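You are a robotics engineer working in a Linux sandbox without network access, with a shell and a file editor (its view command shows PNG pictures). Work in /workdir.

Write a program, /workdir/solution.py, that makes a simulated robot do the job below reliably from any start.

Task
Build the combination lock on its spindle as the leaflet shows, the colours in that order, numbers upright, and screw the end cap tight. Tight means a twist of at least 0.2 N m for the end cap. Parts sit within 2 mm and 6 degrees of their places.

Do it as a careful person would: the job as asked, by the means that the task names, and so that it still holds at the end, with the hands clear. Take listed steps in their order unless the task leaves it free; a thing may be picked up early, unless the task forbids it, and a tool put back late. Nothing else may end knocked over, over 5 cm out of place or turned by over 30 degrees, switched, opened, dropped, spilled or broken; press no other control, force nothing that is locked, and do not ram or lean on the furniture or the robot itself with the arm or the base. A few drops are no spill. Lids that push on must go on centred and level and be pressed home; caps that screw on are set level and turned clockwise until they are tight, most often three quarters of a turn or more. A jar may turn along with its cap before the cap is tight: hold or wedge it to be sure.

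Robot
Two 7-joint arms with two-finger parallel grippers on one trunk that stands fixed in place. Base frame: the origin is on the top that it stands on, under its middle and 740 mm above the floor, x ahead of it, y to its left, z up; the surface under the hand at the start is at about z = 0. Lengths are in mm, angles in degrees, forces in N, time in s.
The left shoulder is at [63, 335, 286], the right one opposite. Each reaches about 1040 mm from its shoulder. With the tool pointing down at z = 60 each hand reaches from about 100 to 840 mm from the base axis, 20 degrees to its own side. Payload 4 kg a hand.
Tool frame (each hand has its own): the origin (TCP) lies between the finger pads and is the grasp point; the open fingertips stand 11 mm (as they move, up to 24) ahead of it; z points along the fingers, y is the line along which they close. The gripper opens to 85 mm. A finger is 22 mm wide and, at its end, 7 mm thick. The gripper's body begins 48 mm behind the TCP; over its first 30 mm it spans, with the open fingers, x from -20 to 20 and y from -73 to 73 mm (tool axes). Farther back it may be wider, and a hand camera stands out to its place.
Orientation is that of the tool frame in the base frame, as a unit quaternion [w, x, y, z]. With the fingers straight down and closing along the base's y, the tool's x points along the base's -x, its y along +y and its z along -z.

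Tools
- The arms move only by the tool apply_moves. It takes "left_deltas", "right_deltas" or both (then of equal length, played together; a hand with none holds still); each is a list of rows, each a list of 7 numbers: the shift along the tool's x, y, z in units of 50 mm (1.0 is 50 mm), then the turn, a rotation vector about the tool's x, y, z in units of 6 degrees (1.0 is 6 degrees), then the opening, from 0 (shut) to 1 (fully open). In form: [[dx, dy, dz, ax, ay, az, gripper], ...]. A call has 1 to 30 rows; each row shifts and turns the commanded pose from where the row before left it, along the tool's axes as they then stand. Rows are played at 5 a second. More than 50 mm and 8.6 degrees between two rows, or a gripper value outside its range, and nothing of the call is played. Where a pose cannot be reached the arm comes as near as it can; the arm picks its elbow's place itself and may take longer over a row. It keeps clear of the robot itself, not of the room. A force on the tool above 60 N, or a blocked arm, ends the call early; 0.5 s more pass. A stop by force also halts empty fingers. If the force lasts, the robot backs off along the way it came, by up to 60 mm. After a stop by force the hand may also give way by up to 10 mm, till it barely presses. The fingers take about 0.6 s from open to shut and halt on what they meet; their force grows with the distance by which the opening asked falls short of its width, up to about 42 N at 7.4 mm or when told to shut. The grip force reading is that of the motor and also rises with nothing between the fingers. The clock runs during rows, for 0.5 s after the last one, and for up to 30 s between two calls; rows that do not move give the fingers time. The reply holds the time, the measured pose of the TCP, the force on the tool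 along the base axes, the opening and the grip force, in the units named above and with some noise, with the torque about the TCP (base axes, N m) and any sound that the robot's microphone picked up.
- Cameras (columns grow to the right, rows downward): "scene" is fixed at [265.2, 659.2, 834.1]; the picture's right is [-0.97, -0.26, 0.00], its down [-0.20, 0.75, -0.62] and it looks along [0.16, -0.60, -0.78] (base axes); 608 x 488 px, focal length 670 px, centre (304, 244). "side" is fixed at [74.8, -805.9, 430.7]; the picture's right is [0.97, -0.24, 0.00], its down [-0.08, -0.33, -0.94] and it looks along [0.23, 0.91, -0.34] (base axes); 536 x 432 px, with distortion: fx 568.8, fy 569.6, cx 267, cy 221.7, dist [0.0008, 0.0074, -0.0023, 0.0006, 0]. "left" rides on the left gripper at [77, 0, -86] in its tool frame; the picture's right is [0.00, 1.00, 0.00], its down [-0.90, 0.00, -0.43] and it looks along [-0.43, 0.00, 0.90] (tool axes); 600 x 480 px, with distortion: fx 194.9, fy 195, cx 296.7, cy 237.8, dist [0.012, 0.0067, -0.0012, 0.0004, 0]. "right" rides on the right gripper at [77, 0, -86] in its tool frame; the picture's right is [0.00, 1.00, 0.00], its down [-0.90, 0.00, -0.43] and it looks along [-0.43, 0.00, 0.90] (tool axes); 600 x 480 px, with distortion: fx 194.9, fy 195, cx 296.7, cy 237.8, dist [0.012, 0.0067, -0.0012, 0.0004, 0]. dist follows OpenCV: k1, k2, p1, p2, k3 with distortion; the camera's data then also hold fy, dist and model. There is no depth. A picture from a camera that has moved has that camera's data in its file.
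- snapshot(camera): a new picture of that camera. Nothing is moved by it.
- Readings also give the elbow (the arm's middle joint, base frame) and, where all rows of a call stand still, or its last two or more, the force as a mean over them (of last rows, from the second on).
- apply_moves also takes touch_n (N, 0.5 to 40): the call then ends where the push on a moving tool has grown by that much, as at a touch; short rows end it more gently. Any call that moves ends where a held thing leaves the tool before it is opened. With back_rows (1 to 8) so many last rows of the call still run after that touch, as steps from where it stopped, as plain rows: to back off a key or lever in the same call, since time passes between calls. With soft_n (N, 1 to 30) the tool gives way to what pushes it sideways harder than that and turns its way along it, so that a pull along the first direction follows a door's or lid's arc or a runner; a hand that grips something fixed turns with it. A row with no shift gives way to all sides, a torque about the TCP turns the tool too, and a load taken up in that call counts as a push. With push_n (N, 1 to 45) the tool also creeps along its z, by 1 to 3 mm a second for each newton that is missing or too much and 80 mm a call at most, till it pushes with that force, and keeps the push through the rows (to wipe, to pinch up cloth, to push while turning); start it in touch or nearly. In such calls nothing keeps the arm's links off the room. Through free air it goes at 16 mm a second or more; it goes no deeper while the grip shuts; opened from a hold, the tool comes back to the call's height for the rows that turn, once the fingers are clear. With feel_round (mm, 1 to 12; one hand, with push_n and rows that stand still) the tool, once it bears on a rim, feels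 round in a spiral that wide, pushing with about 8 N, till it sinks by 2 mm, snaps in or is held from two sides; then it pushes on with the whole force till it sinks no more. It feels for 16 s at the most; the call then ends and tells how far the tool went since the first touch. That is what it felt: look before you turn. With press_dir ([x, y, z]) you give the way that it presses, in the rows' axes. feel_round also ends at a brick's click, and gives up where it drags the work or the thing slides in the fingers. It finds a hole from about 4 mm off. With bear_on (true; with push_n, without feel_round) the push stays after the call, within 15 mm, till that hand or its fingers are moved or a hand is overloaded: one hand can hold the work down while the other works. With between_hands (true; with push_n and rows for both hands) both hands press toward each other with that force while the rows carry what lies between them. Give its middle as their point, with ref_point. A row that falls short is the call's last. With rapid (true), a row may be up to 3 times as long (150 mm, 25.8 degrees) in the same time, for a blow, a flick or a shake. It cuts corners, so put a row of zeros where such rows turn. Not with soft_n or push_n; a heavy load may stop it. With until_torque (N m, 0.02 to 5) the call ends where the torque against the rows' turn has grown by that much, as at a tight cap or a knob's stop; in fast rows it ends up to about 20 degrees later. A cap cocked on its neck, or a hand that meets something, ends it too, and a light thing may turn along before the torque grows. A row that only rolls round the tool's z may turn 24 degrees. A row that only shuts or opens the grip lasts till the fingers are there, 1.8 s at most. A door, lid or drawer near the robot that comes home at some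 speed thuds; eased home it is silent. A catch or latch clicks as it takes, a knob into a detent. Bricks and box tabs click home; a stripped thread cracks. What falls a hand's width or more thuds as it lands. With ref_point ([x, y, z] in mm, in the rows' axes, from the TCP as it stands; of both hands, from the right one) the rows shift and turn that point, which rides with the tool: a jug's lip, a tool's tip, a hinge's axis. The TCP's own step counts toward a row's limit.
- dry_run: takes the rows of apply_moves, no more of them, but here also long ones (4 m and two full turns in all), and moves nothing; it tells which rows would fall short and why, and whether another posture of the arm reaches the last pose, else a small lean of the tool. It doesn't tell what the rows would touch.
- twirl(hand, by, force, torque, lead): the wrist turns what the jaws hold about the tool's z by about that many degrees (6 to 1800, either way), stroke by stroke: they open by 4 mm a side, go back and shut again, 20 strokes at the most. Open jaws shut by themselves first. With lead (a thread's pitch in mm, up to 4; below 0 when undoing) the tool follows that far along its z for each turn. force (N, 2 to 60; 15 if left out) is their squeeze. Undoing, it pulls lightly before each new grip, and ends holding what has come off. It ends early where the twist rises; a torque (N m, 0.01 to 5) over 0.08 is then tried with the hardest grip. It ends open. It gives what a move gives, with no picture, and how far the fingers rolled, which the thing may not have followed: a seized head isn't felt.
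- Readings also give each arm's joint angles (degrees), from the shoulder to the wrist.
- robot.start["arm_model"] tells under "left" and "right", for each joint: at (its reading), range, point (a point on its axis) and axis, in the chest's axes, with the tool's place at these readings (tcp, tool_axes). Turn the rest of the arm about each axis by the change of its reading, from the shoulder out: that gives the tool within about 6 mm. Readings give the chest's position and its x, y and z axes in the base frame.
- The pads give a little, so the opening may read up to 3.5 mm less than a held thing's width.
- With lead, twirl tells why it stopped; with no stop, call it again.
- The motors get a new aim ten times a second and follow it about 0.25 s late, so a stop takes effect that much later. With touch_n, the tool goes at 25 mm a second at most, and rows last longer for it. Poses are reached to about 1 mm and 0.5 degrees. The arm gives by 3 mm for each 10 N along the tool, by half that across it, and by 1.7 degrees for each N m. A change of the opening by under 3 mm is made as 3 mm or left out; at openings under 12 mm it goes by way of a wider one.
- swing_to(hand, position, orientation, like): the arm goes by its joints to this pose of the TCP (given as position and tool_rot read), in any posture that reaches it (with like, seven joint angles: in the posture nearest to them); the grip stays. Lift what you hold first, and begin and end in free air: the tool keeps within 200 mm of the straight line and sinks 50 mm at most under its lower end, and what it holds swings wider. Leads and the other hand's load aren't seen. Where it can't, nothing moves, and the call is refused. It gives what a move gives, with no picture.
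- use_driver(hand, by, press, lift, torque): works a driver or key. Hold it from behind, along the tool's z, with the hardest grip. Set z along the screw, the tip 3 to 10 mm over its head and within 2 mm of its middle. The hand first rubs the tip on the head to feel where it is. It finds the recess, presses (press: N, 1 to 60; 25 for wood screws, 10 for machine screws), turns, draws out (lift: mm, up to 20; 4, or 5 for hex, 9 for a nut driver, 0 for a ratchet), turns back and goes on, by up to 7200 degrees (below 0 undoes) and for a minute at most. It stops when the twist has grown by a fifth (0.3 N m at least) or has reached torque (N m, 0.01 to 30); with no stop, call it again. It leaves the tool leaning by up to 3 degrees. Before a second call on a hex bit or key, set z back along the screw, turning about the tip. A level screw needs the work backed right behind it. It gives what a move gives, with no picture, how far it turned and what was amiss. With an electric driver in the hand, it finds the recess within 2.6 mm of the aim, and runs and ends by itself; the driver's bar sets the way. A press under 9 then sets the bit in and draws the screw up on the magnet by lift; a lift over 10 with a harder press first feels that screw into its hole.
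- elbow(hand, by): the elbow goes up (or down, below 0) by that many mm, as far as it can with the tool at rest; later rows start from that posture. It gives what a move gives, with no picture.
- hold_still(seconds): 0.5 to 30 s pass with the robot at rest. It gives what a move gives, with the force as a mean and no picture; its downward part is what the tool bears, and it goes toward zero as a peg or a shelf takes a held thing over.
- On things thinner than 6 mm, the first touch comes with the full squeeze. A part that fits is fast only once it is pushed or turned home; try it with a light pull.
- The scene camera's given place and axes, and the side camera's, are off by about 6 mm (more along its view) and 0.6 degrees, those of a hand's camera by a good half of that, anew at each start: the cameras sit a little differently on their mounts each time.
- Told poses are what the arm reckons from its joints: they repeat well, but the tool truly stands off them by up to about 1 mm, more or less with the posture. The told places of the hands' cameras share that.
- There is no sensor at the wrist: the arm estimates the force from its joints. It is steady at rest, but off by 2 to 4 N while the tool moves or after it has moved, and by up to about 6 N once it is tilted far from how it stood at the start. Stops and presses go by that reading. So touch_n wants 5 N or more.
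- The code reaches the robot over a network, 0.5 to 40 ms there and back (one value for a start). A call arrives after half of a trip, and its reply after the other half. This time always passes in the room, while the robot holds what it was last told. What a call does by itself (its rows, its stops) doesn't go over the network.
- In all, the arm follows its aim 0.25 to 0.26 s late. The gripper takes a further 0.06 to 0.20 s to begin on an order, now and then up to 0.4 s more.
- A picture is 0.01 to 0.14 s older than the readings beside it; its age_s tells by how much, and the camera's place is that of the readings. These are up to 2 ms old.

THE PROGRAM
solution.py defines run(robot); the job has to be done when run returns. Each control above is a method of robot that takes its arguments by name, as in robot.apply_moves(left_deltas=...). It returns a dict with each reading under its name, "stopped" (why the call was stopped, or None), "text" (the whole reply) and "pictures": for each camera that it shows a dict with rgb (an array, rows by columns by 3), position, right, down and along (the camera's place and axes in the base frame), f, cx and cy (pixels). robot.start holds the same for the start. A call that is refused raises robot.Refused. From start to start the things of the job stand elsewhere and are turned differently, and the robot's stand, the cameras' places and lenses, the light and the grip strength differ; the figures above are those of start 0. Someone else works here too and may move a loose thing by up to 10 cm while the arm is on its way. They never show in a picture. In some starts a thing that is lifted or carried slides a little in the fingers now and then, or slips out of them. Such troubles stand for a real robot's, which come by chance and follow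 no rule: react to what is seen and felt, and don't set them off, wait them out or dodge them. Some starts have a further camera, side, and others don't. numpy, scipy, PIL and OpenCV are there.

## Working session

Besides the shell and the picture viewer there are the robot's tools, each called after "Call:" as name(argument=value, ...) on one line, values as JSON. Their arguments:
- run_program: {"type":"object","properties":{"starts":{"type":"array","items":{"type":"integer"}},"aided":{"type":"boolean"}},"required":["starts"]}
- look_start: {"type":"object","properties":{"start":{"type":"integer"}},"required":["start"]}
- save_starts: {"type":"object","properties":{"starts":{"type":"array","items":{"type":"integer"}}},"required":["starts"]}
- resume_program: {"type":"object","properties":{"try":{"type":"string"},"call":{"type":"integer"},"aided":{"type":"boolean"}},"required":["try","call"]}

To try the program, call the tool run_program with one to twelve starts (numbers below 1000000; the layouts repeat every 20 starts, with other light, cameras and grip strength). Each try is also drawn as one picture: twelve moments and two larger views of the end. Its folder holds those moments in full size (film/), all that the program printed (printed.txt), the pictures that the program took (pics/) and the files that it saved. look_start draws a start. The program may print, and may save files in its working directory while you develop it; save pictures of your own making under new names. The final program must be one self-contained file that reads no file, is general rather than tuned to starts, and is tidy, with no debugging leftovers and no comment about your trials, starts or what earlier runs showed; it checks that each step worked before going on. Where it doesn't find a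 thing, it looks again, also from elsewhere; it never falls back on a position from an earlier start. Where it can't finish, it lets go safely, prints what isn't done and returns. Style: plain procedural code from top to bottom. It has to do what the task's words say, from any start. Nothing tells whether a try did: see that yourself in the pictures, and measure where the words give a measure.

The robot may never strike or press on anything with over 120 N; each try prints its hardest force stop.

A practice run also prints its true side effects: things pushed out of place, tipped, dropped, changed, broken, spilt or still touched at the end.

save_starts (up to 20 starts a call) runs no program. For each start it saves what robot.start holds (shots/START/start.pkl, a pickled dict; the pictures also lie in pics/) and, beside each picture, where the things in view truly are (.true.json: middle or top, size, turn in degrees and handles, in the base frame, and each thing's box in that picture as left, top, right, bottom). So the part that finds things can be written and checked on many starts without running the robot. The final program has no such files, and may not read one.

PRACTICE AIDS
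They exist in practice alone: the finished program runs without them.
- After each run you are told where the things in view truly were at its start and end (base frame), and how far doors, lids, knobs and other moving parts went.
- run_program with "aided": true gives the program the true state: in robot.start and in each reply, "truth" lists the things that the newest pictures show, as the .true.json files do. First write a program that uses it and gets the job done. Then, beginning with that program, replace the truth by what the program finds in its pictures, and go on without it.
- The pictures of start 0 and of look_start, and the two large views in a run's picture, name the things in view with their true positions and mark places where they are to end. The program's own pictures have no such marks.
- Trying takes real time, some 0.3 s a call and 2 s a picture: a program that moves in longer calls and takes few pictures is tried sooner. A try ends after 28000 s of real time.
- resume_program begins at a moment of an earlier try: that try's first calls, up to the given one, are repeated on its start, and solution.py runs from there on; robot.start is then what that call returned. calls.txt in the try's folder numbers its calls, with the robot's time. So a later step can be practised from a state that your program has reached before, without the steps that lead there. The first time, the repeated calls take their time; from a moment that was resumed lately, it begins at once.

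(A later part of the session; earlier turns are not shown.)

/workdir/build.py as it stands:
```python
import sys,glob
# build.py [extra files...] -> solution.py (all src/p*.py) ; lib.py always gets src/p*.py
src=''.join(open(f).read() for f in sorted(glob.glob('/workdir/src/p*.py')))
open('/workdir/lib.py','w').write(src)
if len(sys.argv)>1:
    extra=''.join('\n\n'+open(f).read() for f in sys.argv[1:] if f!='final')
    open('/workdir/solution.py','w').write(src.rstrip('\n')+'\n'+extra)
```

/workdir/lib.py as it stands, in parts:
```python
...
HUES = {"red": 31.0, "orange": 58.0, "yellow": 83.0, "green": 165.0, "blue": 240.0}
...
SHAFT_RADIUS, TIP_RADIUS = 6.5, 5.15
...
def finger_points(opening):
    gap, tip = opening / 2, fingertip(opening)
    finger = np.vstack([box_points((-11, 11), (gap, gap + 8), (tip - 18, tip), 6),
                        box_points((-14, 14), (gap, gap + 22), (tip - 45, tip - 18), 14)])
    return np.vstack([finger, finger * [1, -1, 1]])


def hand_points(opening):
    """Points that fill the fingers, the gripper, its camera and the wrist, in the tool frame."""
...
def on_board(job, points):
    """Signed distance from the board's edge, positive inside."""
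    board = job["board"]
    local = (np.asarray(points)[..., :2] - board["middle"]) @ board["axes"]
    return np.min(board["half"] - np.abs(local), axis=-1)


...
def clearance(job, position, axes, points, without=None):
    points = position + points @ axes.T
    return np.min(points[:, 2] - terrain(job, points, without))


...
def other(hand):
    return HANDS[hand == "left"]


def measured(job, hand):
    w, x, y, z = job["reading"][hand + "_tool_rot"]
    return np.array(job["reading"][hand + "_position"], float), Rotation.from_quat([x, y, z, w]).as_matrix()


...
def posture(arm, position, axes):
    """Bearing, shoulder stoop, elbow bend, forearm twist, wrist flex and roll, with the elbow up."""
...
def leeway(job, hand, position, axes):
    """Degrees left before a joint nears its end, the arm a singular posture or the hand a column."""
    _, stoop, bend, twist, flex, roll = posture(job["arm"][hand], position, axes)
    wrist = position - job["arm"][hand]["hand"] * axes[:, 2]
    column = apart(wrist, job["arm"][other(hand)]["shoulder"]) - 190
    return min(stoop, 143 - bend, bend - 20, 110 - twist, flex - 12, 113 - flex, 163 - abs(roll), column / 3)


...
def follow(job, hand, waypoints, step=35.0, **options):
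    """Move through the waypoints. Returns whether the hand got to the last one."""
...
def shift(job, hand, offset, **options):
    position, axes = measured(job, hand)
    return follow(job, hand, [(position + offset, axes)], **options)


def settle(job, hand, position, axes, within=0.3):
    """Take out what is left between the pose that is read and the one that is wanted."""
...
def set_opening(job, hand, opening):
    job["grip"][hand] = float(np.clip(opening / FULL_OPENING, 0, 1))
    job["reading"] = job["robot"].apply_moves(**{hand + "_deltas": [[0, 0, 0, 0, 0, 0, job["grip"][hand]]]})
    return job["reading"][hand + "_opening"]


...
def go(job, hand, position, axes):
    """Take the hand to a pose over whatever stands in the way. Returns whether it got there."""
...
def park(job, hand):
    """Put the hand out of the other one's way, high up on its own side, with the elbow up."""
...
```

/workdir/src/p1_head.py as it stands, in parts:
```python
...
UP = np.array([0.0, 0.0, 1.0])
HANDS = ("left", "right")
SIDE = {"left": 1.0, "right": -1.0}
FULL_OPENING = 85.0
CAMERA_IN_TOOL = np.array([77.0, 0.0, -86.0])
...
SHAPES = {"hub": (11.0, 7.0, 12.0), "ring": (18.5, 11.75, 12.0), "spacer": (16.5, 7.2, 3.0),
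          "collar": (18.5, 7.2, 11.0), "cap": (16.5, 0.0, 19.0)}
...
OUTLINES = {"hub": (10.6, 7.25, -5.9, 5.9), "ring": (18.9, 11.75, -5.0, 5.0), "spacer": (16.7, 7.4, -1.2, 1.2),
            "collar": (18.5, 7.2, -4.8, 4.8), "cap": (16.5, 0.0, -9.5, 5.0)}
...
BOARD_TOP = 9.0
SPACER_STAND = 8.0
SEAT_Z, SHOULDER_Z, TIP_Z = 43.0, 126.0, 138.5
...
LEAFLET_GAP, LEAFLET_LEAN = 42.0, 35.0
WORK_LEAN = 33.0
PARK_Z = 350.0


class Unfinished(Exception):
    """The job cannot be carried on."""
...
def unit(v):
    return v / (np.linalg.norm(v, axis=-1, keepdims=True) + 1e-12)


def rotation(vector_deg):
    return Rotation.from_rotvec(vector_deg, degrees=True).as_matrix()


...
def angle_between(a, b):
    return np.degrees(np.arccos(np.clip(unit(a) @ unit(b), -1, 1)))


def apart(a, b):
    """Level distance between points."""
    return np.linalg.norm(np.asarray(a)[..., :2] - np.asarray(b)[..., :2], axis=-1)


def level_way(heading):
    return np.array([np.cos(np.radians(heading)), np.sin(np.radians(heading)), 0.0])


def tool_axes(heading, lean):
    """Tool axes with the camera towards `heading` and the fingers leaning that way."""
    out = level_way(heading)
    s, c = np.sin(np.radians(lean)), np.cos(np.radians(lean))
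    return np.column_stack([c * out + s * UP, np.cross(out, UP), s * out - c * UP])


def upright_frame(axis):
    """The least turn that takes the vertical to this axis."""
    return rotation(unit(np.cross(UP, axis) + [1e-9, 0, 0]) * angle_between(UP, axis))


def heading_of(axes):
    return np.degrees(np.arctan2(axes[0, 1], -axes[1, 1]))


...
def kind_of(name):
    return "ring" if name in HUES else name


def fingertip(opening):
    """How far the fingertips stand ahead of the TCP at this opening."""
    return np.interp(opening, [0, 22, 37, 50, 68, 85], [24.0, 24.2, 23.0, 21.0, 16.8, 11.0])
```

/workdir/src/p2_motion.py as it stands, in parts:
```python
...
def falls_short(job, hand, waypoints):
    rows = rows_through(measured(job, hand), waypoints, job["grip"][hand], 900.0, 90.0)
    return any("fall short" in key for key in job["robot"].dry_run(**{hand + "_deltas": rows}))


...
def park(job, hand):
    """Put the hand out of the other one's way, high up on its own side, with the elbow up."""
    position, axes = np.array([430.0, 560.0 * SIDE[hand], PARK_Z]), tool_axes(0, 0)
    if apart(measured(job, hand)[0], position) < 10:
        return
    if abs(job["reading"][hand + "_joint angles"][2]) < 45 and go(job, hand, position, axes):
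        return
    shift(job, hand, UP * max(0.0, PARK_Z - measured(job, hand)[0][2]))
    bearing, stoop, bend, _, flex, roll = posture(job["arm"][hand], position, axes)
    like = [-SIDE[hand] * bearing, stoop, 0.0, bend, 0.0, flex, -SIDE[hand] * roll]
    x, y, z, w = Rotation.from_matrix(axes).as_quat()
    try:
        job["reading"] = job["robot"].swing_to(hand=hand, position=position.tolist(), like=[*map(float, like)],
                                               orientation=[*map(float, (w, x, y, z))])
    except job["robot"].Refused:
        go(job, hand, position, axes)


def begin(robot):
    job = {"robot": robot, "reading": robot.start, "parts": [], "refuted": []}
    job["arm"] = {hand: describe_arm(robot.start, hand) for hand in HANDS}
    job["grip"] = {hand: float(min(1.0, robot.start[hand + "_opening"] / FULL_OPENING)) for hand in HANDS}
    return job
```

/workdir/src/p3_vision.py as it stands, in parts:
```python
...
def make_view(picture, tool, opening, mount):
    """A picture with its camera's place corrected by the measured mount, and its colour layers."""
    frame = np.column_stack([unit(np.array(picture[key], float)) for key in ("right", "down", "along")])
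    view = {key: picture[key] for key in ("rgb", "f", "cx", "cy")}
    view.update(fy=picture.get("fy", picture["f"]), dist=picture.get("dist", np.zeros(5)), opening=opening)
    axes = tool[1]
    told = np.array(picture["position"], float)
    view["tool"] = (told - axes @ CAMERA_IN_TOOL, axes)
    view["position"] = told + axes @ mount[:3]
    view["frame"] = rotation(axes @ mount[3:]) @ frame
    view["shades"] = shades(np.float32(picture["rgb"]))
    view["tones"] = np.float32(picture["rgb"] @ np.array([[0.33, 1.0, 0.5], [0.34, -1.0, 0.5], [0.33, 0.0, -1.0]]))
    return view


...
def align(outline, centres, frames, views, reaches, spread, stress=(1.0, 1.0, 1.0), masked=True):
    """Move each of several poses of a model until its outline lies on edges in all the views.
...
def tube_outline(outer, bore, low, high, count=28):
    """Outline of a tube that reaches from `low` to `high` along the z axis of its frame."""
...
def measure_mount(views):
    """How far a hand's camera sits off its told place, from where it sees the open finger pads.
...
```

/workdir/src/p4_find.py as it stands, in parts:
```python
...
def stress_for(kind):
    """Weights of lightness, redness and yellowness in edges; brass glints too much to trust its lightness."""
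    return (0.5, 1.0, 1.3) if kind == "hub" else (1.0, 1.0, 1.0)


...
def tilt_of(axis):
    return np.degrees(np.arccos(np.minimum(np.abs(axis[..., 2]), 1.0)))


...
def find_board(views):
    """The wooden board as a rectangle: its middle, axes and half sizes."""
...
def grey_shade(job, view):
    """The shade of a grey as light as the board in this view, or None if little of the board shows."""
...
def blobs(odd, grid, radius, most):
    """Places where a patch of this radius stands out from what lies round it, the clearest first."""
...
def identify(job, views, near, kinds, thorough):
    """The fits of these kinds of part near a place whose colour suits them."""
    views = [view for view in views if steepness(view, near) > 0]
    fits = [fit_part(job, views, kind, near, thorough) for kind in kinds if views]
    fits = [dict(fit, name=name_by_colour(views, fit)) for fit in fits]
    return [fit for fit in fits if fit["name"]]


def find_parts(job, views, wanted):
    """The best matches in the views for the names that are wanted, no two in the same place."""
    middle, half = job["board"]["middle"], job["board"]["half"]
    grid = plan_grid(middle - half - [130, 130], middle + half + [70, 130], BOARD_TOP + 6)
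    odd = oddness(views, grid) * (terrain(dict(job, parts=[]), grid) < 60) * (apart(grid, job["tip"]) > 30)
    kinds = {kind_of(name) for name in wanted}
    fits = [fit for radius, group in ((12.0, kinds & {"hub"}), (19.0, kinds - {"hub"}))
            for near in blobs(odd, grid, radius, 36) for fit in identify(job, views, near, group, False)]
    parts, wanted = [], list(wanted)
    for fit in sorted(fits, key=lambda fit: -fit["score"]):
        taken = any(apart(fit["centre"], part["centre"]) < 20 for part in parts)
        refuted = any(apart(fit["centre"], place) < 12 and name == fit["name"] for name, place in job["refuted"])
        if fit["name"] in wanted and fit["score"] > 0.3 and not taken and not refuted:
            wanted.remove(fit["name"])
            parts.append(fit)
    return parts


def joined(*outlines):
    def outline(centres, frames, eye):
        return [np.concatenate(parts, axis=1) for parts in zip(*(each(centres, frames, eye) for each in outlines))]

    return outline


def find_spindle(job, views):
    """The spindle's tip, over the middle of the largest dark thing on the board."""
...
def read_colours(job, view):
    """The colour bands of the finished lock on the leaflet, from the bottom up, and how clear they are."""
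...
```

View /workdir/v/a.png

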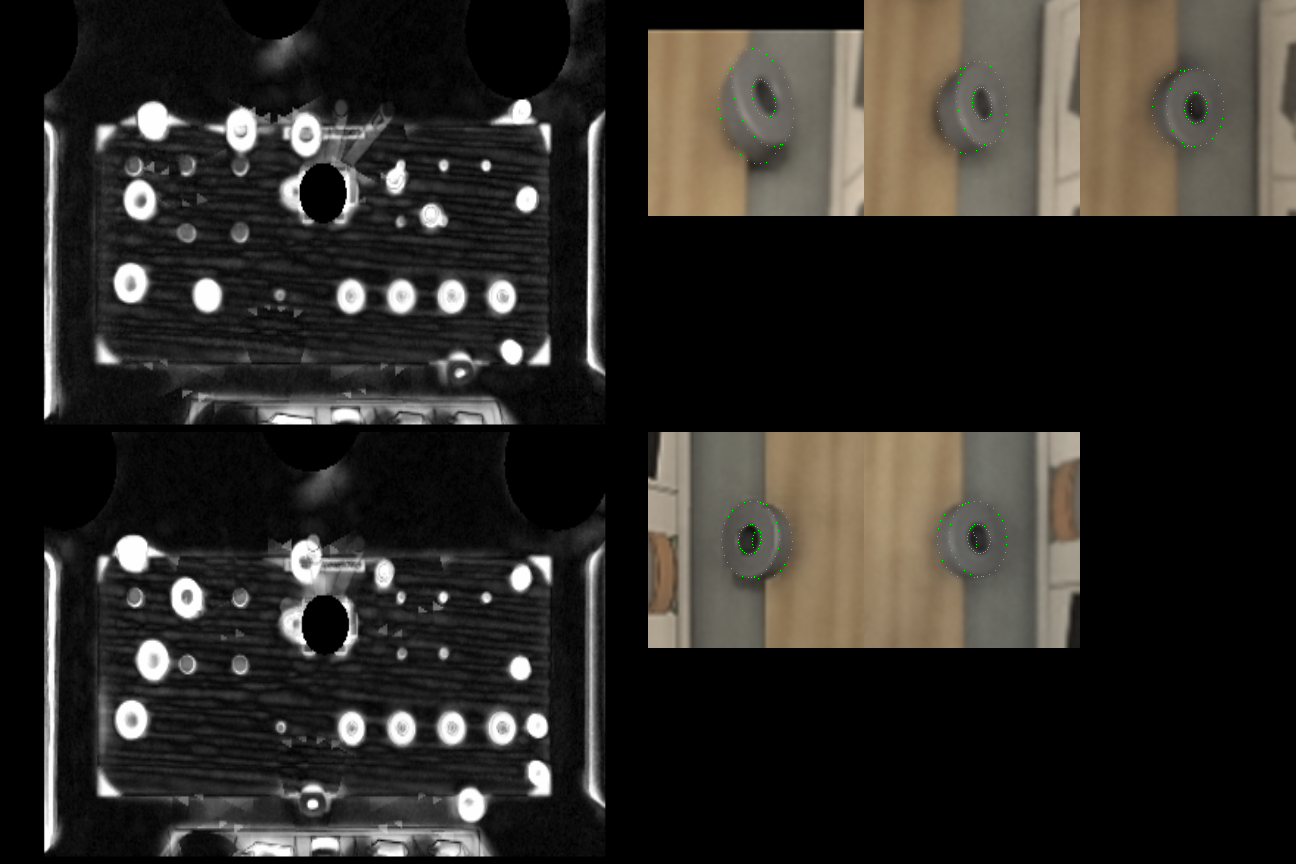

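```bash
cd /workdir && python3 - <<'E'
p='src/p4_find.py'; s=open(p).read()
a=s.index('    kinds = {kind_of(name) for name in wanted}'); b=s.index('def joined(')
s=s[:a]+'''    job["odd"] = (grid, odd)
    small, large = blobs(odd, grid, 12.0, 40), blobs(odd, grid, 19.0, 40)
    parts, wanted = [], list(wanted)
    for thorough, least in ((False, 0.48), (True, 0.3)):
        kinds = {kind_of(name) for name in wanted}
        fits = [fit for places, group in ((small, kinds if thorough else kinds & {"hub"}), (large, kinds - {"hub"}))
                for near in places if is_free(parts, near, 16) for fit in identify(job, views, near, group, thorough)]
        for fit in sorted(fits, key=lambda fit: -fit["score"]):
            refuted = [part for part in job["refuted"] if part["name"] == fit["name"]]
            if (fit["name"] in wanted and fit["score"] > least and is_free(parts, fit["centre"], 20)
                    and is_free(refuted, fit["centre"], 12)):
                wanted.remove(fit["name"])
                parts.append(fit)
    return parts


'''+s[b:]
s=s.replace('''def find_parts(''','''def is_free(parts, place, distance):
    return all(apart(place, part["centre"]) > distance for part in parts)


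def find_parts(''')
open(p,'w').write(s)
p='src/p3_vision.py'; s=open(p).read()
s=s.replace('''    view["tool"] = (told - axes @ CAMERA_IN_TOOL, axes)
''','''    view["tool"] = (told - axes @ CAMERA_IN_TOOL, axes)
    view["bias"] = view["tool"][0] - tool[0]
''')
open(p,'w').write(s)
p='src/p1_head.py'; s=open(p).read()
s=s.replace('''WORK_LEAN = 33.0
''','''WORK_LEAN = 33.0
TIGHT_TORQUE = 0.32
''')
open(p,'w').write(s)
E
cat > src/p5_look.py <<'E'
# ---------------------------------------------------------------- looking about

def shoot(job, hand):
    picture = job["robot"].snapshot(camera=hand)["pictures"][hand]
    return picture, measured(job, hand), job["reading"][hand + "_opening"]


def develop(job, hand, shot):
    view = make_view(*shot, job["mount"][hand])
    grey = grey_shade(job, view)
    view["grey"] = job["grey"][hand] = job["grey"].get(hand, np.zeros(3)) if grey is None else grey
    return view


def look(job, hand):
    return develop(job, hand, shoot(job, hand))


def sweep(job, turn):
    """Pictures of the work place from above, by each hand in turn; every sweep takes them from other places."""
    shots = {}
    sway = (0.0, -1.0, 0.6)[turn % 3]
    for hand in sorted(HANDS, key=lambda hand: abs(measured(job, hand)[0][1])):
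        park(job, other(hand))
        set_opening(job, hand, FULL_OPENING)
        axes, shots[hand] = tool_axes(-90 * SIDE[hand], 25), []
        for x, y in ((350 + 25 * sway, 40 + 60 * sway), (260 - 25 * sway, -90 + 50 * sway), (320 + 40 * sway, -230)):
            go(job, hand, np.array([x, y * SIDE[hand], 300.0]) - axes @ CAMERA_IN_TOOL, axes)
            shots[hand].append(shoot(job, hand))
    return shots


def survey(job):
    """Find the board, the spindle and the parts that are still to be fitted."""
    shots = sweep(job, job["sweeps"])
    job["sweeps"] += 1
    for hand in HANDS:
        if job["mount score"].get(hand, 0.0) < 0.8:
            mount, score = measure_mount([make_view(*shot, np.zeros(6)) for shot in shots[hand]])
            if score > job["mount score"].get(hand, 0.0):
                job["mount"][hand], job["mount score"][hand] = mount, score
    if "board" not in job:
        board = find_board([make_view(*shot, job["mount"][hand]) for hand in HANDS for shot in shots[hand]])
        if board is None:
            return
        job["board"] = board
    views = [develop(job, hand, shot) for hand in HANDS for shot in shots[hand]]
    if "tip" not in job:
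        tip = find_spindle(job, views)
        if tip is None:
            return
        job["tip"] = tip
    job["parts"] = find_parts(job, views, job["to fit"])


def go_to_best(job, hand, options):
    """Go to the best of the scored poses that the arm can get to."""
    return any(go(job, hand, position, axes) for _, position, axes in sorted(options, key=lambda o: -o[0])[:4])


def comfort(job, hand, position, axes):
    """How well a pose suits the arm; it falls steeply once the leeway is used up."""
    room = leeway(job, hand, position, axes)
    return min(room, 12.0) + 3 * min(room, 0.0)


def roll_between(job, hand, pose, other_pose):
    return abs(posture(job["arm"][hand], *pose)[5] - posture(job["arm"][hand], *other_pose)[5])


def read_leaflet(job):
    """The order of the rings' colours in the leaflet's picture of the finished lock."""
    board, normal = job["board"], rotation([0, LEAFLET_LEAN, 0]) @ [-1.0, 0.0, 0.0]
    for across, distance in ((-90, 240), (-60, 280), (0, 300), (-140, 220), (90, 260)):
        foot = board["middle"] + board["axes"] @ [board["half"][0] + LEAFLET_GAP, across]
        target = np.append(foot, 0.0) + 75 * (rotation([0, LEAFLET_LEAN, 0]) @ UP)
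        eye = target + distance * unit(normal + 0.7 * UP)
        options = {hand: [] for hand in HANDS}
        for hand, heading, lean in itertools.product(HANDS, range(-90, 91, 15), (20, 33, 45)):
            axes = tool_axes(heading, lean)
            position = eye - axes @ CAMERA_IN_TOOL
            aslant = angle_between(target - eye, axes[:, 2])
            cramped = min(0.0, clearance(job, position, axes, hand_points(FULL_OPENING)) - 10)
            options[hand].append((comfort(job, hand, position, axes) - aslant / 5 + cramped, position, axes))
        hand = max(HANDS, key=lambda hand: max(option[0] for option in options[hand]))
        park(job, other(hand))
        go_to_best(job, hand, options[hand])
        clearness, colours = read_colours(job, look(job, hand))
        if clearness > 0.55:
            return colours
    raise Unfinished("the colours on the leaflet could not be read")


def look_closely(job, hand, centre, avoid, towards):
    """A near view of a place, along another line than those to avoid and with the wrist rolled much as in `towards`."""
    points, options = hand_points(job["reading"][hand + "_opening"]), []
    for heading, lean, side in itertools.product(range(-180, 180, 20), (5, 20, 33, 50), (-30, 30)):
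        axes = tool_axes(heading, lean)
        position = centre - axes @ [12, side, 58]
        lift = max(0.0, 12 - clearance(job, position, axes, points))
        position = position + UP * lift
        novelty = min(angle_between(position + axes @ CAMERA_IN_TOOL - centre, way) for way in avoid)
        options.append((comfort(job, hand, position, axes) - lift / 3 + min(novelty, 28) / 2
                        - roll_between(job, hand, (position, axes), towards) / 15, position, axes))
    go_to_best(job, hand, options)
    return look(job, hand)


E
cat > src/p6_work.py <<'E'
# ---------------------------------------------------------------- taking hold of parts

def pad_cover(part, position, axes):
    """Length of the part's wall, along its axis, that the shut pads bear on."""
    outer, _, height = SHAPES[part["kind"]]
    wall = (part["centre"] + np.linspace(-0.48, 0.48, 25)[:, None] * height * part["axis"] - position) @ axes
    return height * np.mean((np.abs(wall[:, 0]) < 10.5) & (np.abs(wall[:, 2] - fingertip(2 * outer) + 16) < 15.7))


def open_width(part):
    return 2 * SHAPES[part["kind"]][0] + 13


def grasp_pose(job, part, heading, lean, ahead=0.0):
    """The pose that takes a part by its wall, as low as suits it and as the surroundings allow."""
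    outer, _, height = SHAPES[part["kind"]]
    axes = tool_axes(heading, lean)
    side = 1.0 if lean >= 0 else -1.0
    depth = 6.5 if part["kind"] == "spacer" or tilt_of(part["axis"]) > 9 else height / 2 - 4.0
    corner = part["centre"] - UP * depth + level_way(heading) * (ahead - side * np.interp(abs(lean), [0, 33], [11, 1.5]))
    position = corner - axes @ [-11 * side, 0, fingertip(2 * outer)]
    fingers = np.vstack([finger_points(2 * outer), finger_points(open_width(part))])
    least = 0.6 if part["kind"] == "spacer" else 1.5
    lift = max(0.0, least - clearance(job, position, axes, fingers, part),
               least - clearance(job, position, axes, hand_points(open_width(part)), part))
    return position + UP * lift, axes


def work_lean(job, part):
    """The lean in which a part is taken to the spindle; the cap is turned about the tool's axis."""
    on_stand = part["centre"][2] > BOARD_TOP + SPACER_STAND / 2
    return 0.0 if part["kind"] == "cap" or (part["kind"] == "spacer" and not on_stand) else WORK_LEAN


def over_spindle(job, hand, lean, pose):
    """The tool axes that suit the arm best all the way down the spindle, and how well they do."""
    others = {key: value for key, value in job.items() if key != "tip"}
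    options = []
    for heading in range(-180, 180, 10):
        axes = tool_axes(heading, lean)
        low, high = (np.append(job["tip"][:2], z) - axes @ [-8.5, 0, 22] for z in (SEAT_Z if lean else 110, TIP_Z + 30))
        score = min(comfort(job, hand, position, axes) for position in (low, high, high - 30 * level_way(heading)))
        score += min(0.0, clearance(others, low, axes, hand_points(50)) - 8)
        options.append((score - roll_between(job, hand, (high, axes), pose) / 60, axes))
    return max(options, key=lambda option: option[0])


def lean_to_part(part, axes):
    """The lean that the tool would have if the part in it were brought level."""
    axis = (part["axis"] * np.sign(part["axis"][2] + 1e-9)) @ axes
    return np.degrees(np.arctan2(axis[0], -axis[2]))


def plan_grasp(job, part, hands):
    """The best way to take a part: straight to the spindle if it lies flat, else to lay it down flat first."""
    height, tilt = SHAPES[part["kind"]][2], tilt_of(part["axis"])
    if tilt > 9:
        downhill = np.degrees(np.arctan2(part["axis"][1], part["axis"][0]))
        ways = itertools.product([downhill + turn + skew for turn in (0, 180) for skew in (-10, 0, 10)],
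                                 range(-40, 60, 8), (-4.0, 0.0, 4.0))
    else:
        ways = itertools.product(range(-180, 180, 15), (0.0, 16.0, WORK_LEAN, 48.0), (0.0,))
    plans = []
    for heading, lean, ahead in ways:
        pose = grasp_pose(job, part, heading, lean, ahead)
        share = min(pad_cover(part, *pose) / min(height - 0.5, 7.0), 1.0)
        direct = tilt <= 9 and lean == work_lean(job, part)
        score = 30 * share - 40 * (share < 0.5) + 14 * direct - 10 * abs(part["axis"] @ pose[1][:, 1])
        level_lean = lean_to_part(part, pose[1])
        if tilt > 70:
            level_lean = (level_lean + 90) % 180 - 90
        score -= max(0.0, abs(level_lean - 8) - 55) / 2
        for hand in hands:
            ease = min(comfort(job, hand, pose[0] + UP * rise, pose[1]) for rise in (0, 60))
            reach = apart(pose[0], job["arm"][hand]["shoulder"])
            plans.append({"score": score + ease - max(0.0, reach - 420) / 15, "hand": hand, "pose": pose,
                          "direct": direct, "level lean": level_lean})
    now = {hand: measured(job, hand) for hand in hands}
    return max(plans, key=lambda plan: plan["score"] - roll_between(job, plan["hand"], plan["pose"], now[plan["hand"]]) / 90)


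def examine(job, hand, part, towards):
    """Fit a part anew to two near views of it. Returns whether it is there."""
    first = look_closely(job, hand, part["centre"], [UP], towards)
    second = look_closely(job, hand, part["centre"], [UP, first["position"] - part["centre"]], towards)
    fits = identify(job, [first, second], part["centre"], [part["kind"]], True)
    if fits and fits[0]["name"] == part["name"] and fits[0]["score"] > 0.25:
        part.update(fits[0])
        return True
    return False


def refit(view, part, spread, offsets):
    """Match a part whose pose is nearly known to one view. Returns its centre, its axis and the score."""
    centres = part["centre"] + np.array(offsets)
    centres, frames, scores = align(tube_outline(*OUTLINES[part["kind"]]), centres,
                                    [upright_frame(part["axis"])] * len(centres), [view], (3, 2, 1.5, 1.5), spread,
                                    stress_for(part["kind"]))
    best = np.argmax(scores)
    return centres[best], frames[best][:, 2], scores[best]


def around(radius, count=6):
    return [radius * level_way(360.0 * i / count) for i in range(count)]


def holds(job, hand, part):
    return -3.8 < job["reading"][hand + "_opening"] - 2 * SHAPES[part["kind"]][0] < 2.0


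def take(job, part, plan):
    """Check from just above that the part is still there, then grip and lift it.

    Returns its centre in the tool's axes, or None if the hand is empty."""
    hand, (position, axes) = plan["hand"], plan["pose"]
    if not go(job, hand, position + UP * 28, axes):
        return None
    view = look(job, hand)
    centre, _, score = refit(view, part, (3, 3, 0.3, 1, 1, 1), [np.zeros(3)] + around(2.5))
    if score < 0.2 or apart(centre, part["centre"]) > 5:
        return None
    held = (part["centre"] - position) @ axes
    position = position + (centre - part["centre"] - view["bias"]) * [1, 1, 0]
    settle(job, hand, position + UP * 20, axes, 0.5)
    follow(job, hand, [(position + UP * 8, axes), (position, axes)], step=4.0, touch_n=9)
    if measured(job, hand)[0][2] < position[2] + 1.5:
        set_opening(job, hand, 0.0)
        if holds(job, hand, part):
            shift(job, hand, UP * 30, step=8.0)
    if holds(job, hand, part):
        job["parts"].remove(part)
        return held
    set_opening(job, hand, open_width(part))
    shift(job, hand, UP * 30, step=8.0)
    return None


def lay_flat(job, hand, part, held, level_lean):
    """Set the held part down level on a free spot of the board."""
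    outer, _, height = SHAPES[part["kind"]]
    grid, odd = job["odd"]
    spots = grid[::6, ::6][cv2.dilate(odd, np.ones((2 * int(outer / 2) + 7,) * 2))[::6, ::6] < 0.4]
    spots = [spot for spot in spots if on_board(job, spot) > outer + 14 and apart(spot, job["tip"]) > 85
             and is_free(job["parts"], spot, 55)]
    here, lean = measured(job, hand), np.clip(level_lean, -32, 50)
    askew = np.radians(abs(level_lean - lean))
    options = []
    for spot, heading in itertools.product(spots, heading_of(here[1]) + np.arange(-90, 91, 30)):
        axes = tool_axes(heading, lean)
        position = np.append(spot[:2], BOARD_TOP + np.cos(askew) * height / 2 + np.sin(askew) * outer) - axes @ held
        reach = apart(spot, job["arm"][hand]["shoulder"])
        options.append((comfort(job, hand, position, axes) - apart(spot, here[0]) / 60 - abs(reach - 360) / 30
                        - roll_between(job, hand, (position, axes), here) / 45, position, axes))
    options = sorted(options, key=lambda option: -option[0])[:60]
    lifts = [max(0.0, 1.0 - clearance(job, *option[1:], hand_points(2 * outer + 4))) for option in options]
    go_to_best(job, hand, [(score - 2 * lift, position + UP * (lift + 15), axes)
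                           for (score, position, axes), lift in zip(options, lifts)])
    if holds(job, hand, part):
        lower(job, hand, held, outer)
        position, axes = measured(job, hand)
        job["parts"].append(dict(part, centre=np.append((position + axes @ held)[:2], BOARD_TOP + height / 2), axis=UP))
    set_opening(job, hand, open_width(part))
    shift(job, hand, UP * 35, step=10.0)


def lower(job, hand, held, outer):
    """Let the hand down until the held part or a finger meets what lies below."""
    position, axes = measured(job, hand)
    room = clearance(job, position, axes, finger_points(2 * outer))
    shift(job, hand, -UP * max(0.0, room - 14))
    shift(job, hand, -UP * min(room - 0.5, 13.5), step=1.5, touch_n=5)


def fetch(job, name):
    """Get a part of this name into a hand, level and ready for the spindle. Returns the hand, the part and its place in it."""
    for _ in range(12):
        known = [part for part in job["parts"] if part["name"] == name]
        if not known:
            survey(job)
            if not any(part["name"] == name for part in job["parts"]):
                job["refuted"].clear()
            continue
        part = max(known, key=lambda part: part["score"] - tilt_of(part["axis"]) / 300)
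        plan = plan_grasp(job, part, HANDS)
        hand = plan["hand"]
        park(job, other(hand))
        set_opening(job, hand, open_width(part))
        if not examine(job, hand, part, plan["pose"]):
            job["refuted"].append(part)
            job["parts"].remove(part)
            survey(job)
            continue
        plan = plan_grasp(job, part, [hand])
        held = take(job, part, plan)
        if held is not None and plan["direct"]:
            return hand, part, held
        if held is not None:
            lay_flat(job, hand, part, held, plan["level lean"])
    raise Unfinished(f"the {name} could not be found or picked up")


E
grep -n "remove" src/*.py
```

```text
src/p4_find.py:175:                wanted.remove(fit["name"])
src/p6_work.py:131:        job["parts"].remove(part)
src/p6_work.py:190:            job["parts"].remove(part)
```

```bash
cd /workdir && python3 - <<'E'
p='src/p6_work.py'; s=open(p).read()
s=s.replace('job["parts"].remove(part)','forget(job, part)')
s=s.replace('''def holds(''','''def forget(job, part):
    job["parts"] = [known for known in job["parts"] if known is not part]


def holds(''')
open(p,'w').write(s)
p='src/p2_motion.py'; s=open(p).read()
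s=s.replace('"parts": [], "refuted": []}','"parts": [], "refuted": [], "sweeps": 0, "grey": {},\n           "mount": {hand: np.zeros(6) for hand in HANDS}, "mount score": {}}')
open(p,'w').write(s)
E
cat > src/p7_build.py <<'E'
# ---------------------------------------------------------------- building the lock

def fit_tip(job, view):
    """The middle of the spindle's end face in a view from above, and how well it was matched."""
    starts = job["tip"] + np.array([np.zeros(3)] + around(2.0) + around(4.0, 12))
    centres, _, scores = align(tube_outline(TIP_RADIUS, 0, -0.01, 0), starts, [np.eye(3)] * len(starts), [view],
                               (2, 1.5, 1.5), (4, 4, 0.05, 0.05, 0.05, 0.05))
    return centres[np.argmax(scores)], scores.max()


def take_aim(job, hand, part, held, axes):
    """Hold the part beside the tip and measure both in one picture.

    Returns the TCP's place at which the part's underside is centred on the tip, or None if the part is lost."""
    outer, _, height = SHAPES[part["kind"]]
    beside = job["tip"] + UP * (height / 2 + 12) - level_way(heading_of(axes)) * (outer + 9)
    if not go(job, hand, beside - axes @ held, axes) or not holds(job, hand, part):
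        return None
    view = look(job, hand)
    position, axes = measured(job, hand)
    guess = dict(part, centre=view["tool"][0] + axes @ held, axis=UP)
    centre, axis, score = refit(view, guess, (2, 2, 0.5, 1, 1, 1), [np.zeros(3)] + around(2.0))
    tip, tip_score = fit_tip(job, view)
    job["tip"] = np.append(tip[:2], TIP_Z)
    return position + tip - centre + UP * height / 2


def sink(job, hand, aim, axes, level):
    """Lower the held part until its underside is at this level or it meets something. Returns the level reached."""
    for _ in range(2):
        if follow(job, hand, [(aim + UP * (level - TIP_Z), axes)], step=2.5, touch_n=6):
            break
    return TIP_Z + measured(job, hand)[0][2] - aim[2]


def thread(job, hand, part, aim, axes, seat):
    """Slide the held part down the spindle, trying a little to each side where it catches. Returns the level reached."""
    settle(job, hand, aim + UP * 8, axes)
    level = TIP_Z + 8
    for nudge in [np.zeros(3)] + around(0.8) + around(1.5):
        settle(job, hand, aim + nudge + UP * (level - TIP_Z), axes)
        level = sink(job, hand, aim + nudge, axes, seat)
        if level < seat + 3 or not holds(job, hand, part):
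            break
        level += 4
    return level


def withdraw(job, hand, part):
    set_opening(job, hand, open_width(part))
    position, axes = measured(job, hand)
    follow(job, hand, [(np.append(position[:2], TIP_Z + 45), axes)], step=15.0)


def level_on_spindle(job, hand, part, seat):
    """The level at which the part's underside is seen on the spindle, or None if it is not there."""
    position, axes = measured(job, hand)
    height = SHAPES[part["kind"]][2]
    shift(job, hand, -45 * level_way(heading_of(axes)))
    view = look(job, hand)
    guess = dict(part, centre=np.append(job["tip"][:2], seat + height / 2), axis=UP)
    centre, _, score = refit(view, guess, (0.5, 0.5, 4, 2, 2, 2), [UP * rise for rise in np.arange(0, TIP_Z - seat, 4)])
    return centre[2] - height / 2, score


def fit(job, name, seat):
    for _ in range(5):
        hand, part, held = fetch(job, name)
        axes = over_spindle(job, hand, work_lean(job, part), measured(job, hand))[1]
        aim = take_aim(job, hand, part, held, axes)
        if aim is None:
            survey(job)
            continue
        thread(job, hand, part, aim, axes, seat + (4.5 if name == "spacer" else 0.3))
        withdraw(job, hand, part)
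        level_on_spindle(job, hand, part, seat)
        return
    raise Unfinished(f"the {name} could not be put on the spindle")


def screw_cap(job):
    hand, part, held = fetch(job, "cap")
    axes = over_spindle(job, hand, 0.0, measured(job, hand))[1]
    aim = take_aim(job, hand, part, held, axes)
    settle(job, hand, aim + UP * 8, axes)
    sink(job, hand, aim, axes, TIP_Z - 12)
    for _ in range(4):
        job["reading"] = job["robot"].twirl(hand=hand, by=1800, force=15, torque=TIGHT_TORQUE, lead=1.5)
        print(job["reading"]["text"][:400])
        if job["reading"]["stopped"]:
            break
    withdraw(job, hand, part)


def stack_of(colours):
    """The parts in the order of the leaflet, each with the level of its seat."""
    steps, level = [], SEAT_Z
    for colour in colours:
        steps += [("hub", level), (colour, level), ("spacer", level + 12.2)]
        level += 15.4
    return steps[:-1] + [("collar", steps[-1][1])]


def run(robot):
    job = begin(robot)
    job["to fit"] = [name for name, _ in stack_of(HUES)] + ["cap"]
    try:
        while "tip" not in job and job["sweeps"] < 3:
            survey(job)
        if "tip" not in job:
            raise Unfinished("the board with the lock was not found")
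        for name, seat in stack_of(read_leaflet(job)):
            fit(job, name, seat)
            job["to fit"].remove(name)
        screw_cap(job)
    except Unfinished as trouble:
        print(f"Not done: {trouble}. Still to fit: {', '.join(job['to fit'])}.")
    for hand in HANDS:
        park(job, hand)
E
cat > t_main.py <<'E'
import pickle,functools,time as _time,traceback
np.set_printoptions(precision=1,suppress=True,linewidth=220)
_S={'n':0,'depth':0,'truth':{},'calls':0}
def _f(x):
    if isinstance(x,dict):
        if 'robot' in x: return ''
        if 'rgb' in x: return 'view%s'%x.get('n')
        if 'centre' in x: return '<%s %s tilt %.0f s %.2f>'%(x.get('name'),x['centre'],tilt_of(x['axis']),x.get('score',0))
        if 'pose' in x: return '<plan %s %s %s direct %s ll %.0f s %.0f>'%(x['hand'],x['pose'][0],_f(x['pose'][1]),x['direct'],x['level lean'],x['score'])
        return '{..}'
    if isinstance(x,np.ndarray):
        if x.shape==(3,3): return 'h%.0f/l%.0f'%(heading_of(x),np.degrees(np.arcsin(np.clip(x[2,0],-1,1))))
        return np.array2string(x,precision=2) if x.size<7 else '..'
    if isinstance(x,(list,tuple)): return '('+', '.join(_f(a) for a in x[:17])+')' if len(x)<18 and not (len(x)>3 and isinstance(x[0],np.ndarray)) else '..'
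    if isinstance(x,(float,np.floating)): return '%.2f'%x
    return str(x)
def _log(s): print('%6.1f '%_S.get('t',0)+'  '*_S['depth']+s,file=open('log.txt','a'))
def _wrap(name,pre=False,only=None):
    f=globals()[name]
    def g(*a,**k):
        if pre: _log('> '+name+' '+' '.join(_f(x) for x in a)); _S['depth']+=1
        try: r=f(*a,**k)
        finally:
            if pre: _S['depth']-=1
        if only is None or only(r,a): _log(('< '+name if pre else name+' '+' '.join(_f(x) for x in a))+' = '+_f(r))
        return r
    globals()[name]=g
class _R:
    def __init__(s,r): s.r=r; s.start=r.start; s.Refused=r.Refused
    def __getattr__(s,n):
        def g(**k):
            r=getattr(s.r,n)(**k); _S['calls']+=1; _S['t']=r.get('time_s',_S.get('t',0))
            if n=='snapshot': _S['last']=r.get('truth')
            h=next((h for h in HANDS if h+'_deltas' in k or k.get('hand')==h),None)
            if n!='dry_run' and (r.get('stopped') or r.get('sound') or n in('twirl','swing_to')):
                _log('!! call %d %s %s: %s | %s F %s open %s %s'%(_S['calls'],n,h,(r.get('stopped') or '')[:150],np.array(r.get(f'{h}_position',0)),r.get(f'{h}_ft_force'),r.get(f'{h}_opening'),r.get('sound','')))
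                if n=='twirl': _log(r['text'][:420].replace('\n',' | '))
            if n=='dry_run' and any('fall short' in key for key in r): _log('dry: '+r['text'][:260].replace('\n',' | '))
            return r
        return g
_shoot,_develop=shoot,develop
def shoot(job,hand):
    s=_shoot(job,hand); _S['n']+=1; s[0]['n']=_S['n']; s[0]['truth']=_S.get('last'); return s
def develop(job,hand,shot):
    v=_develop(job,hand,shot); v['n']=shot[0]['n']
    pickle.dump({'shot':(dict(shot[0]),)+shot[1:],'hand':hand,'mount':job['mount'][hand],'grey':v['grey'],'board':job['board'],'tip':job.get('tip')},open('v%03d.pkl'%v['n'],'wb'))
    return v
_survey=survey
def survey(job):
    _log('survey (call %d)'%_S['calls']); _survey(job); _log('  mounts %s %s tip %s'%(_f(list(job['mount'].values())),_f(list(job['mount score'].values())),job.get('tip'))); _log('  '+' '.join(_f(p) for p in job['parts']))
_fit=fit
def fit(job,name,seat):
    _log('==== %s (call %d)'%(name,_S['calls'])); return _fit(job,name,seat)
for _n in 'take lay_flat take_aim thread screw_cap'.split(): _wrap(_n,True)
for _n in 'read_colours plan_grasp examine refit fit_tip sink level_on_spindle over_spindle'.split(): _wrap(_n)
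_wrap('go',only=lambda r,a:not r)
_wrap('identify',only=lambda r,a:len(a[1])==2)
_run=run
def run(robot):
    t=_time.process_time()
    try: _run(_R(robot))
    except Exception: _log(traceback.format_exc()); raise
    print('sim',_S['t'],'cpu',round(_time.process_time()-t),'pics',_S['n'],'calls',_S['calls'])
E
python3 build.py t_main.py && python3 -c "import solution"
```

```text
(no output)
```

Call:
run_program(starts=[19], aided=true)

```text
start 19: the program ran to its end; ended at 979 s after 773 calls; force stops 0; side effects: none; picture: runs/011_start19/film.png
truly, at the start (base frame, mm): code hub middle [327.0, 147.0, 15.0], turned 106.0 degrees; blue number ring middle [298.0, -154.0, 15.0], turned -145.0 degrees; spacer ring middle [395.0, 209.0, 19.0], turned -90.0 degrees; code hub middle [415.0, 261.0, 15.0], turned 127.0 degrees; yellow number ring middle [400.0, -286.0, 15.0], turned 75.0 degrees; spacer ring middle [395.0, 141.0, 19.0], turned -90.0 degrees; code hub middle [176.0, 240.0, 6.0], turned 114.0 degrees; red number ring middle [336.0, -279.0, 15.0], turned -47.0 degrees; spacer ring middle [395.0, 73.0, 19.0], turned -90.0 degrees; code hub middle [236.0, 155.0, 15.0], turned -122.0 degrees; green number ring middle [225.0, -314.0, 15.0], turned -166.0 degrees; spacer ring middle [395.0, 5.0, 19.0], turned -90.0 degrees; code hub middle [212.0, 202.0, 15.0], turned 79.0 degrees; orange number ring middle [237.0, -193.0, 15.0], turned -84.0 degrees; reset collar middle [426.0, -73.0, 15.0], turned -63.0 degrees; end cap middle [412.0, -214.0, 19.0], turned 101.0 degrees
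truly, at the end (base frame, mm): code hub middle [285.0, -30.0, 80.0], turned 66.0 degrees; blue number ring middle [284.0, -30.0, 49.0], turned -152.0 degrees; spacer ring middle [284.0, -30.0, 57.0], turned -149.0 degrees; code hub middle [285.0, -29.0, 96.0], turned 57.0 degrees; yellow number ring middle [285.0, -28.0, 64.0], turned 132.0 degrees; spacer ring middle [285.0, -30.0, 73.0], turned -150.0 degrees; code hub middle [285.0, -30.0, 111.0], turned 115.0 degrees; red number ring middle [285.0, -30.0, 80.0], turned -6.0 degrees; spacer ring middle [285.0, -30.0, 88.0], turned -155.0 degrees; code hub middle [285.0, -30.0, 65.0], turned -110.0 degrees; green number ring middle [285.0, -29.0, 96.0], turned -155.0 degrees; spacer ring middle [284.0, -30.0, 104.0], turned -170.0 degrees; code hub middle [285.0, -29.0, 49.0], turned 83.0 degrees; orange number ring middle [285.0, -31.0, 111.0], turned -94.0 degrees; reset collar middle [285.0, -30.0, 123.0], turned 8.0 degrees; end cap middle [285.0, -29.0, 138.0], turned 79.0 degrees
time_s: 939.7
left_position: [429.6, 559.9, 350.3]
left_tool_rot: [-0.003, 1.0, 0.002, -0.001]
left_ft_force: [2.5, -2.3, 0.6]
left_mean force: [2.45, -2.27, 0.66]
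left_ft_torque: [0.41, 0.39, -0.12]
left_opening: 50.4
left_finger_force: 0.1
left_joint angles: [-3.5, 18.9, 41.2, 79.5, -12.1, 85.9, 43.7]
left_elbow: [199.9, 344.8, 683.0]
right_position: [286.2, -29.3, 156.8]
right_tool_rot: [-0.006
time_s: 966.5
left_position: [429.6, 559.9, 350.3]
left_tool_rot: [-0.003, 1.0, 0.002, -0.001]
left_ft_force: [2.4, -2.2, 0.8]
left_mean force: [2.46, -2.24, 0.74]
left_ft_torque: [0.39, 0.38, -0.12]
left_opening: 50.4
left_finger_force: 0.0
left_joint angles: [-3.5, 18.9, 41.2, 79.5, -12.1, 85.9, 43.7]
left_elbow: [199.9, 344.8, 683.0]
right_position: [286.9, -29.5, 156.1]
right_tool_rot: [0.0, 1
sim 978.6 cpu 56 pics 97 calls 773
```

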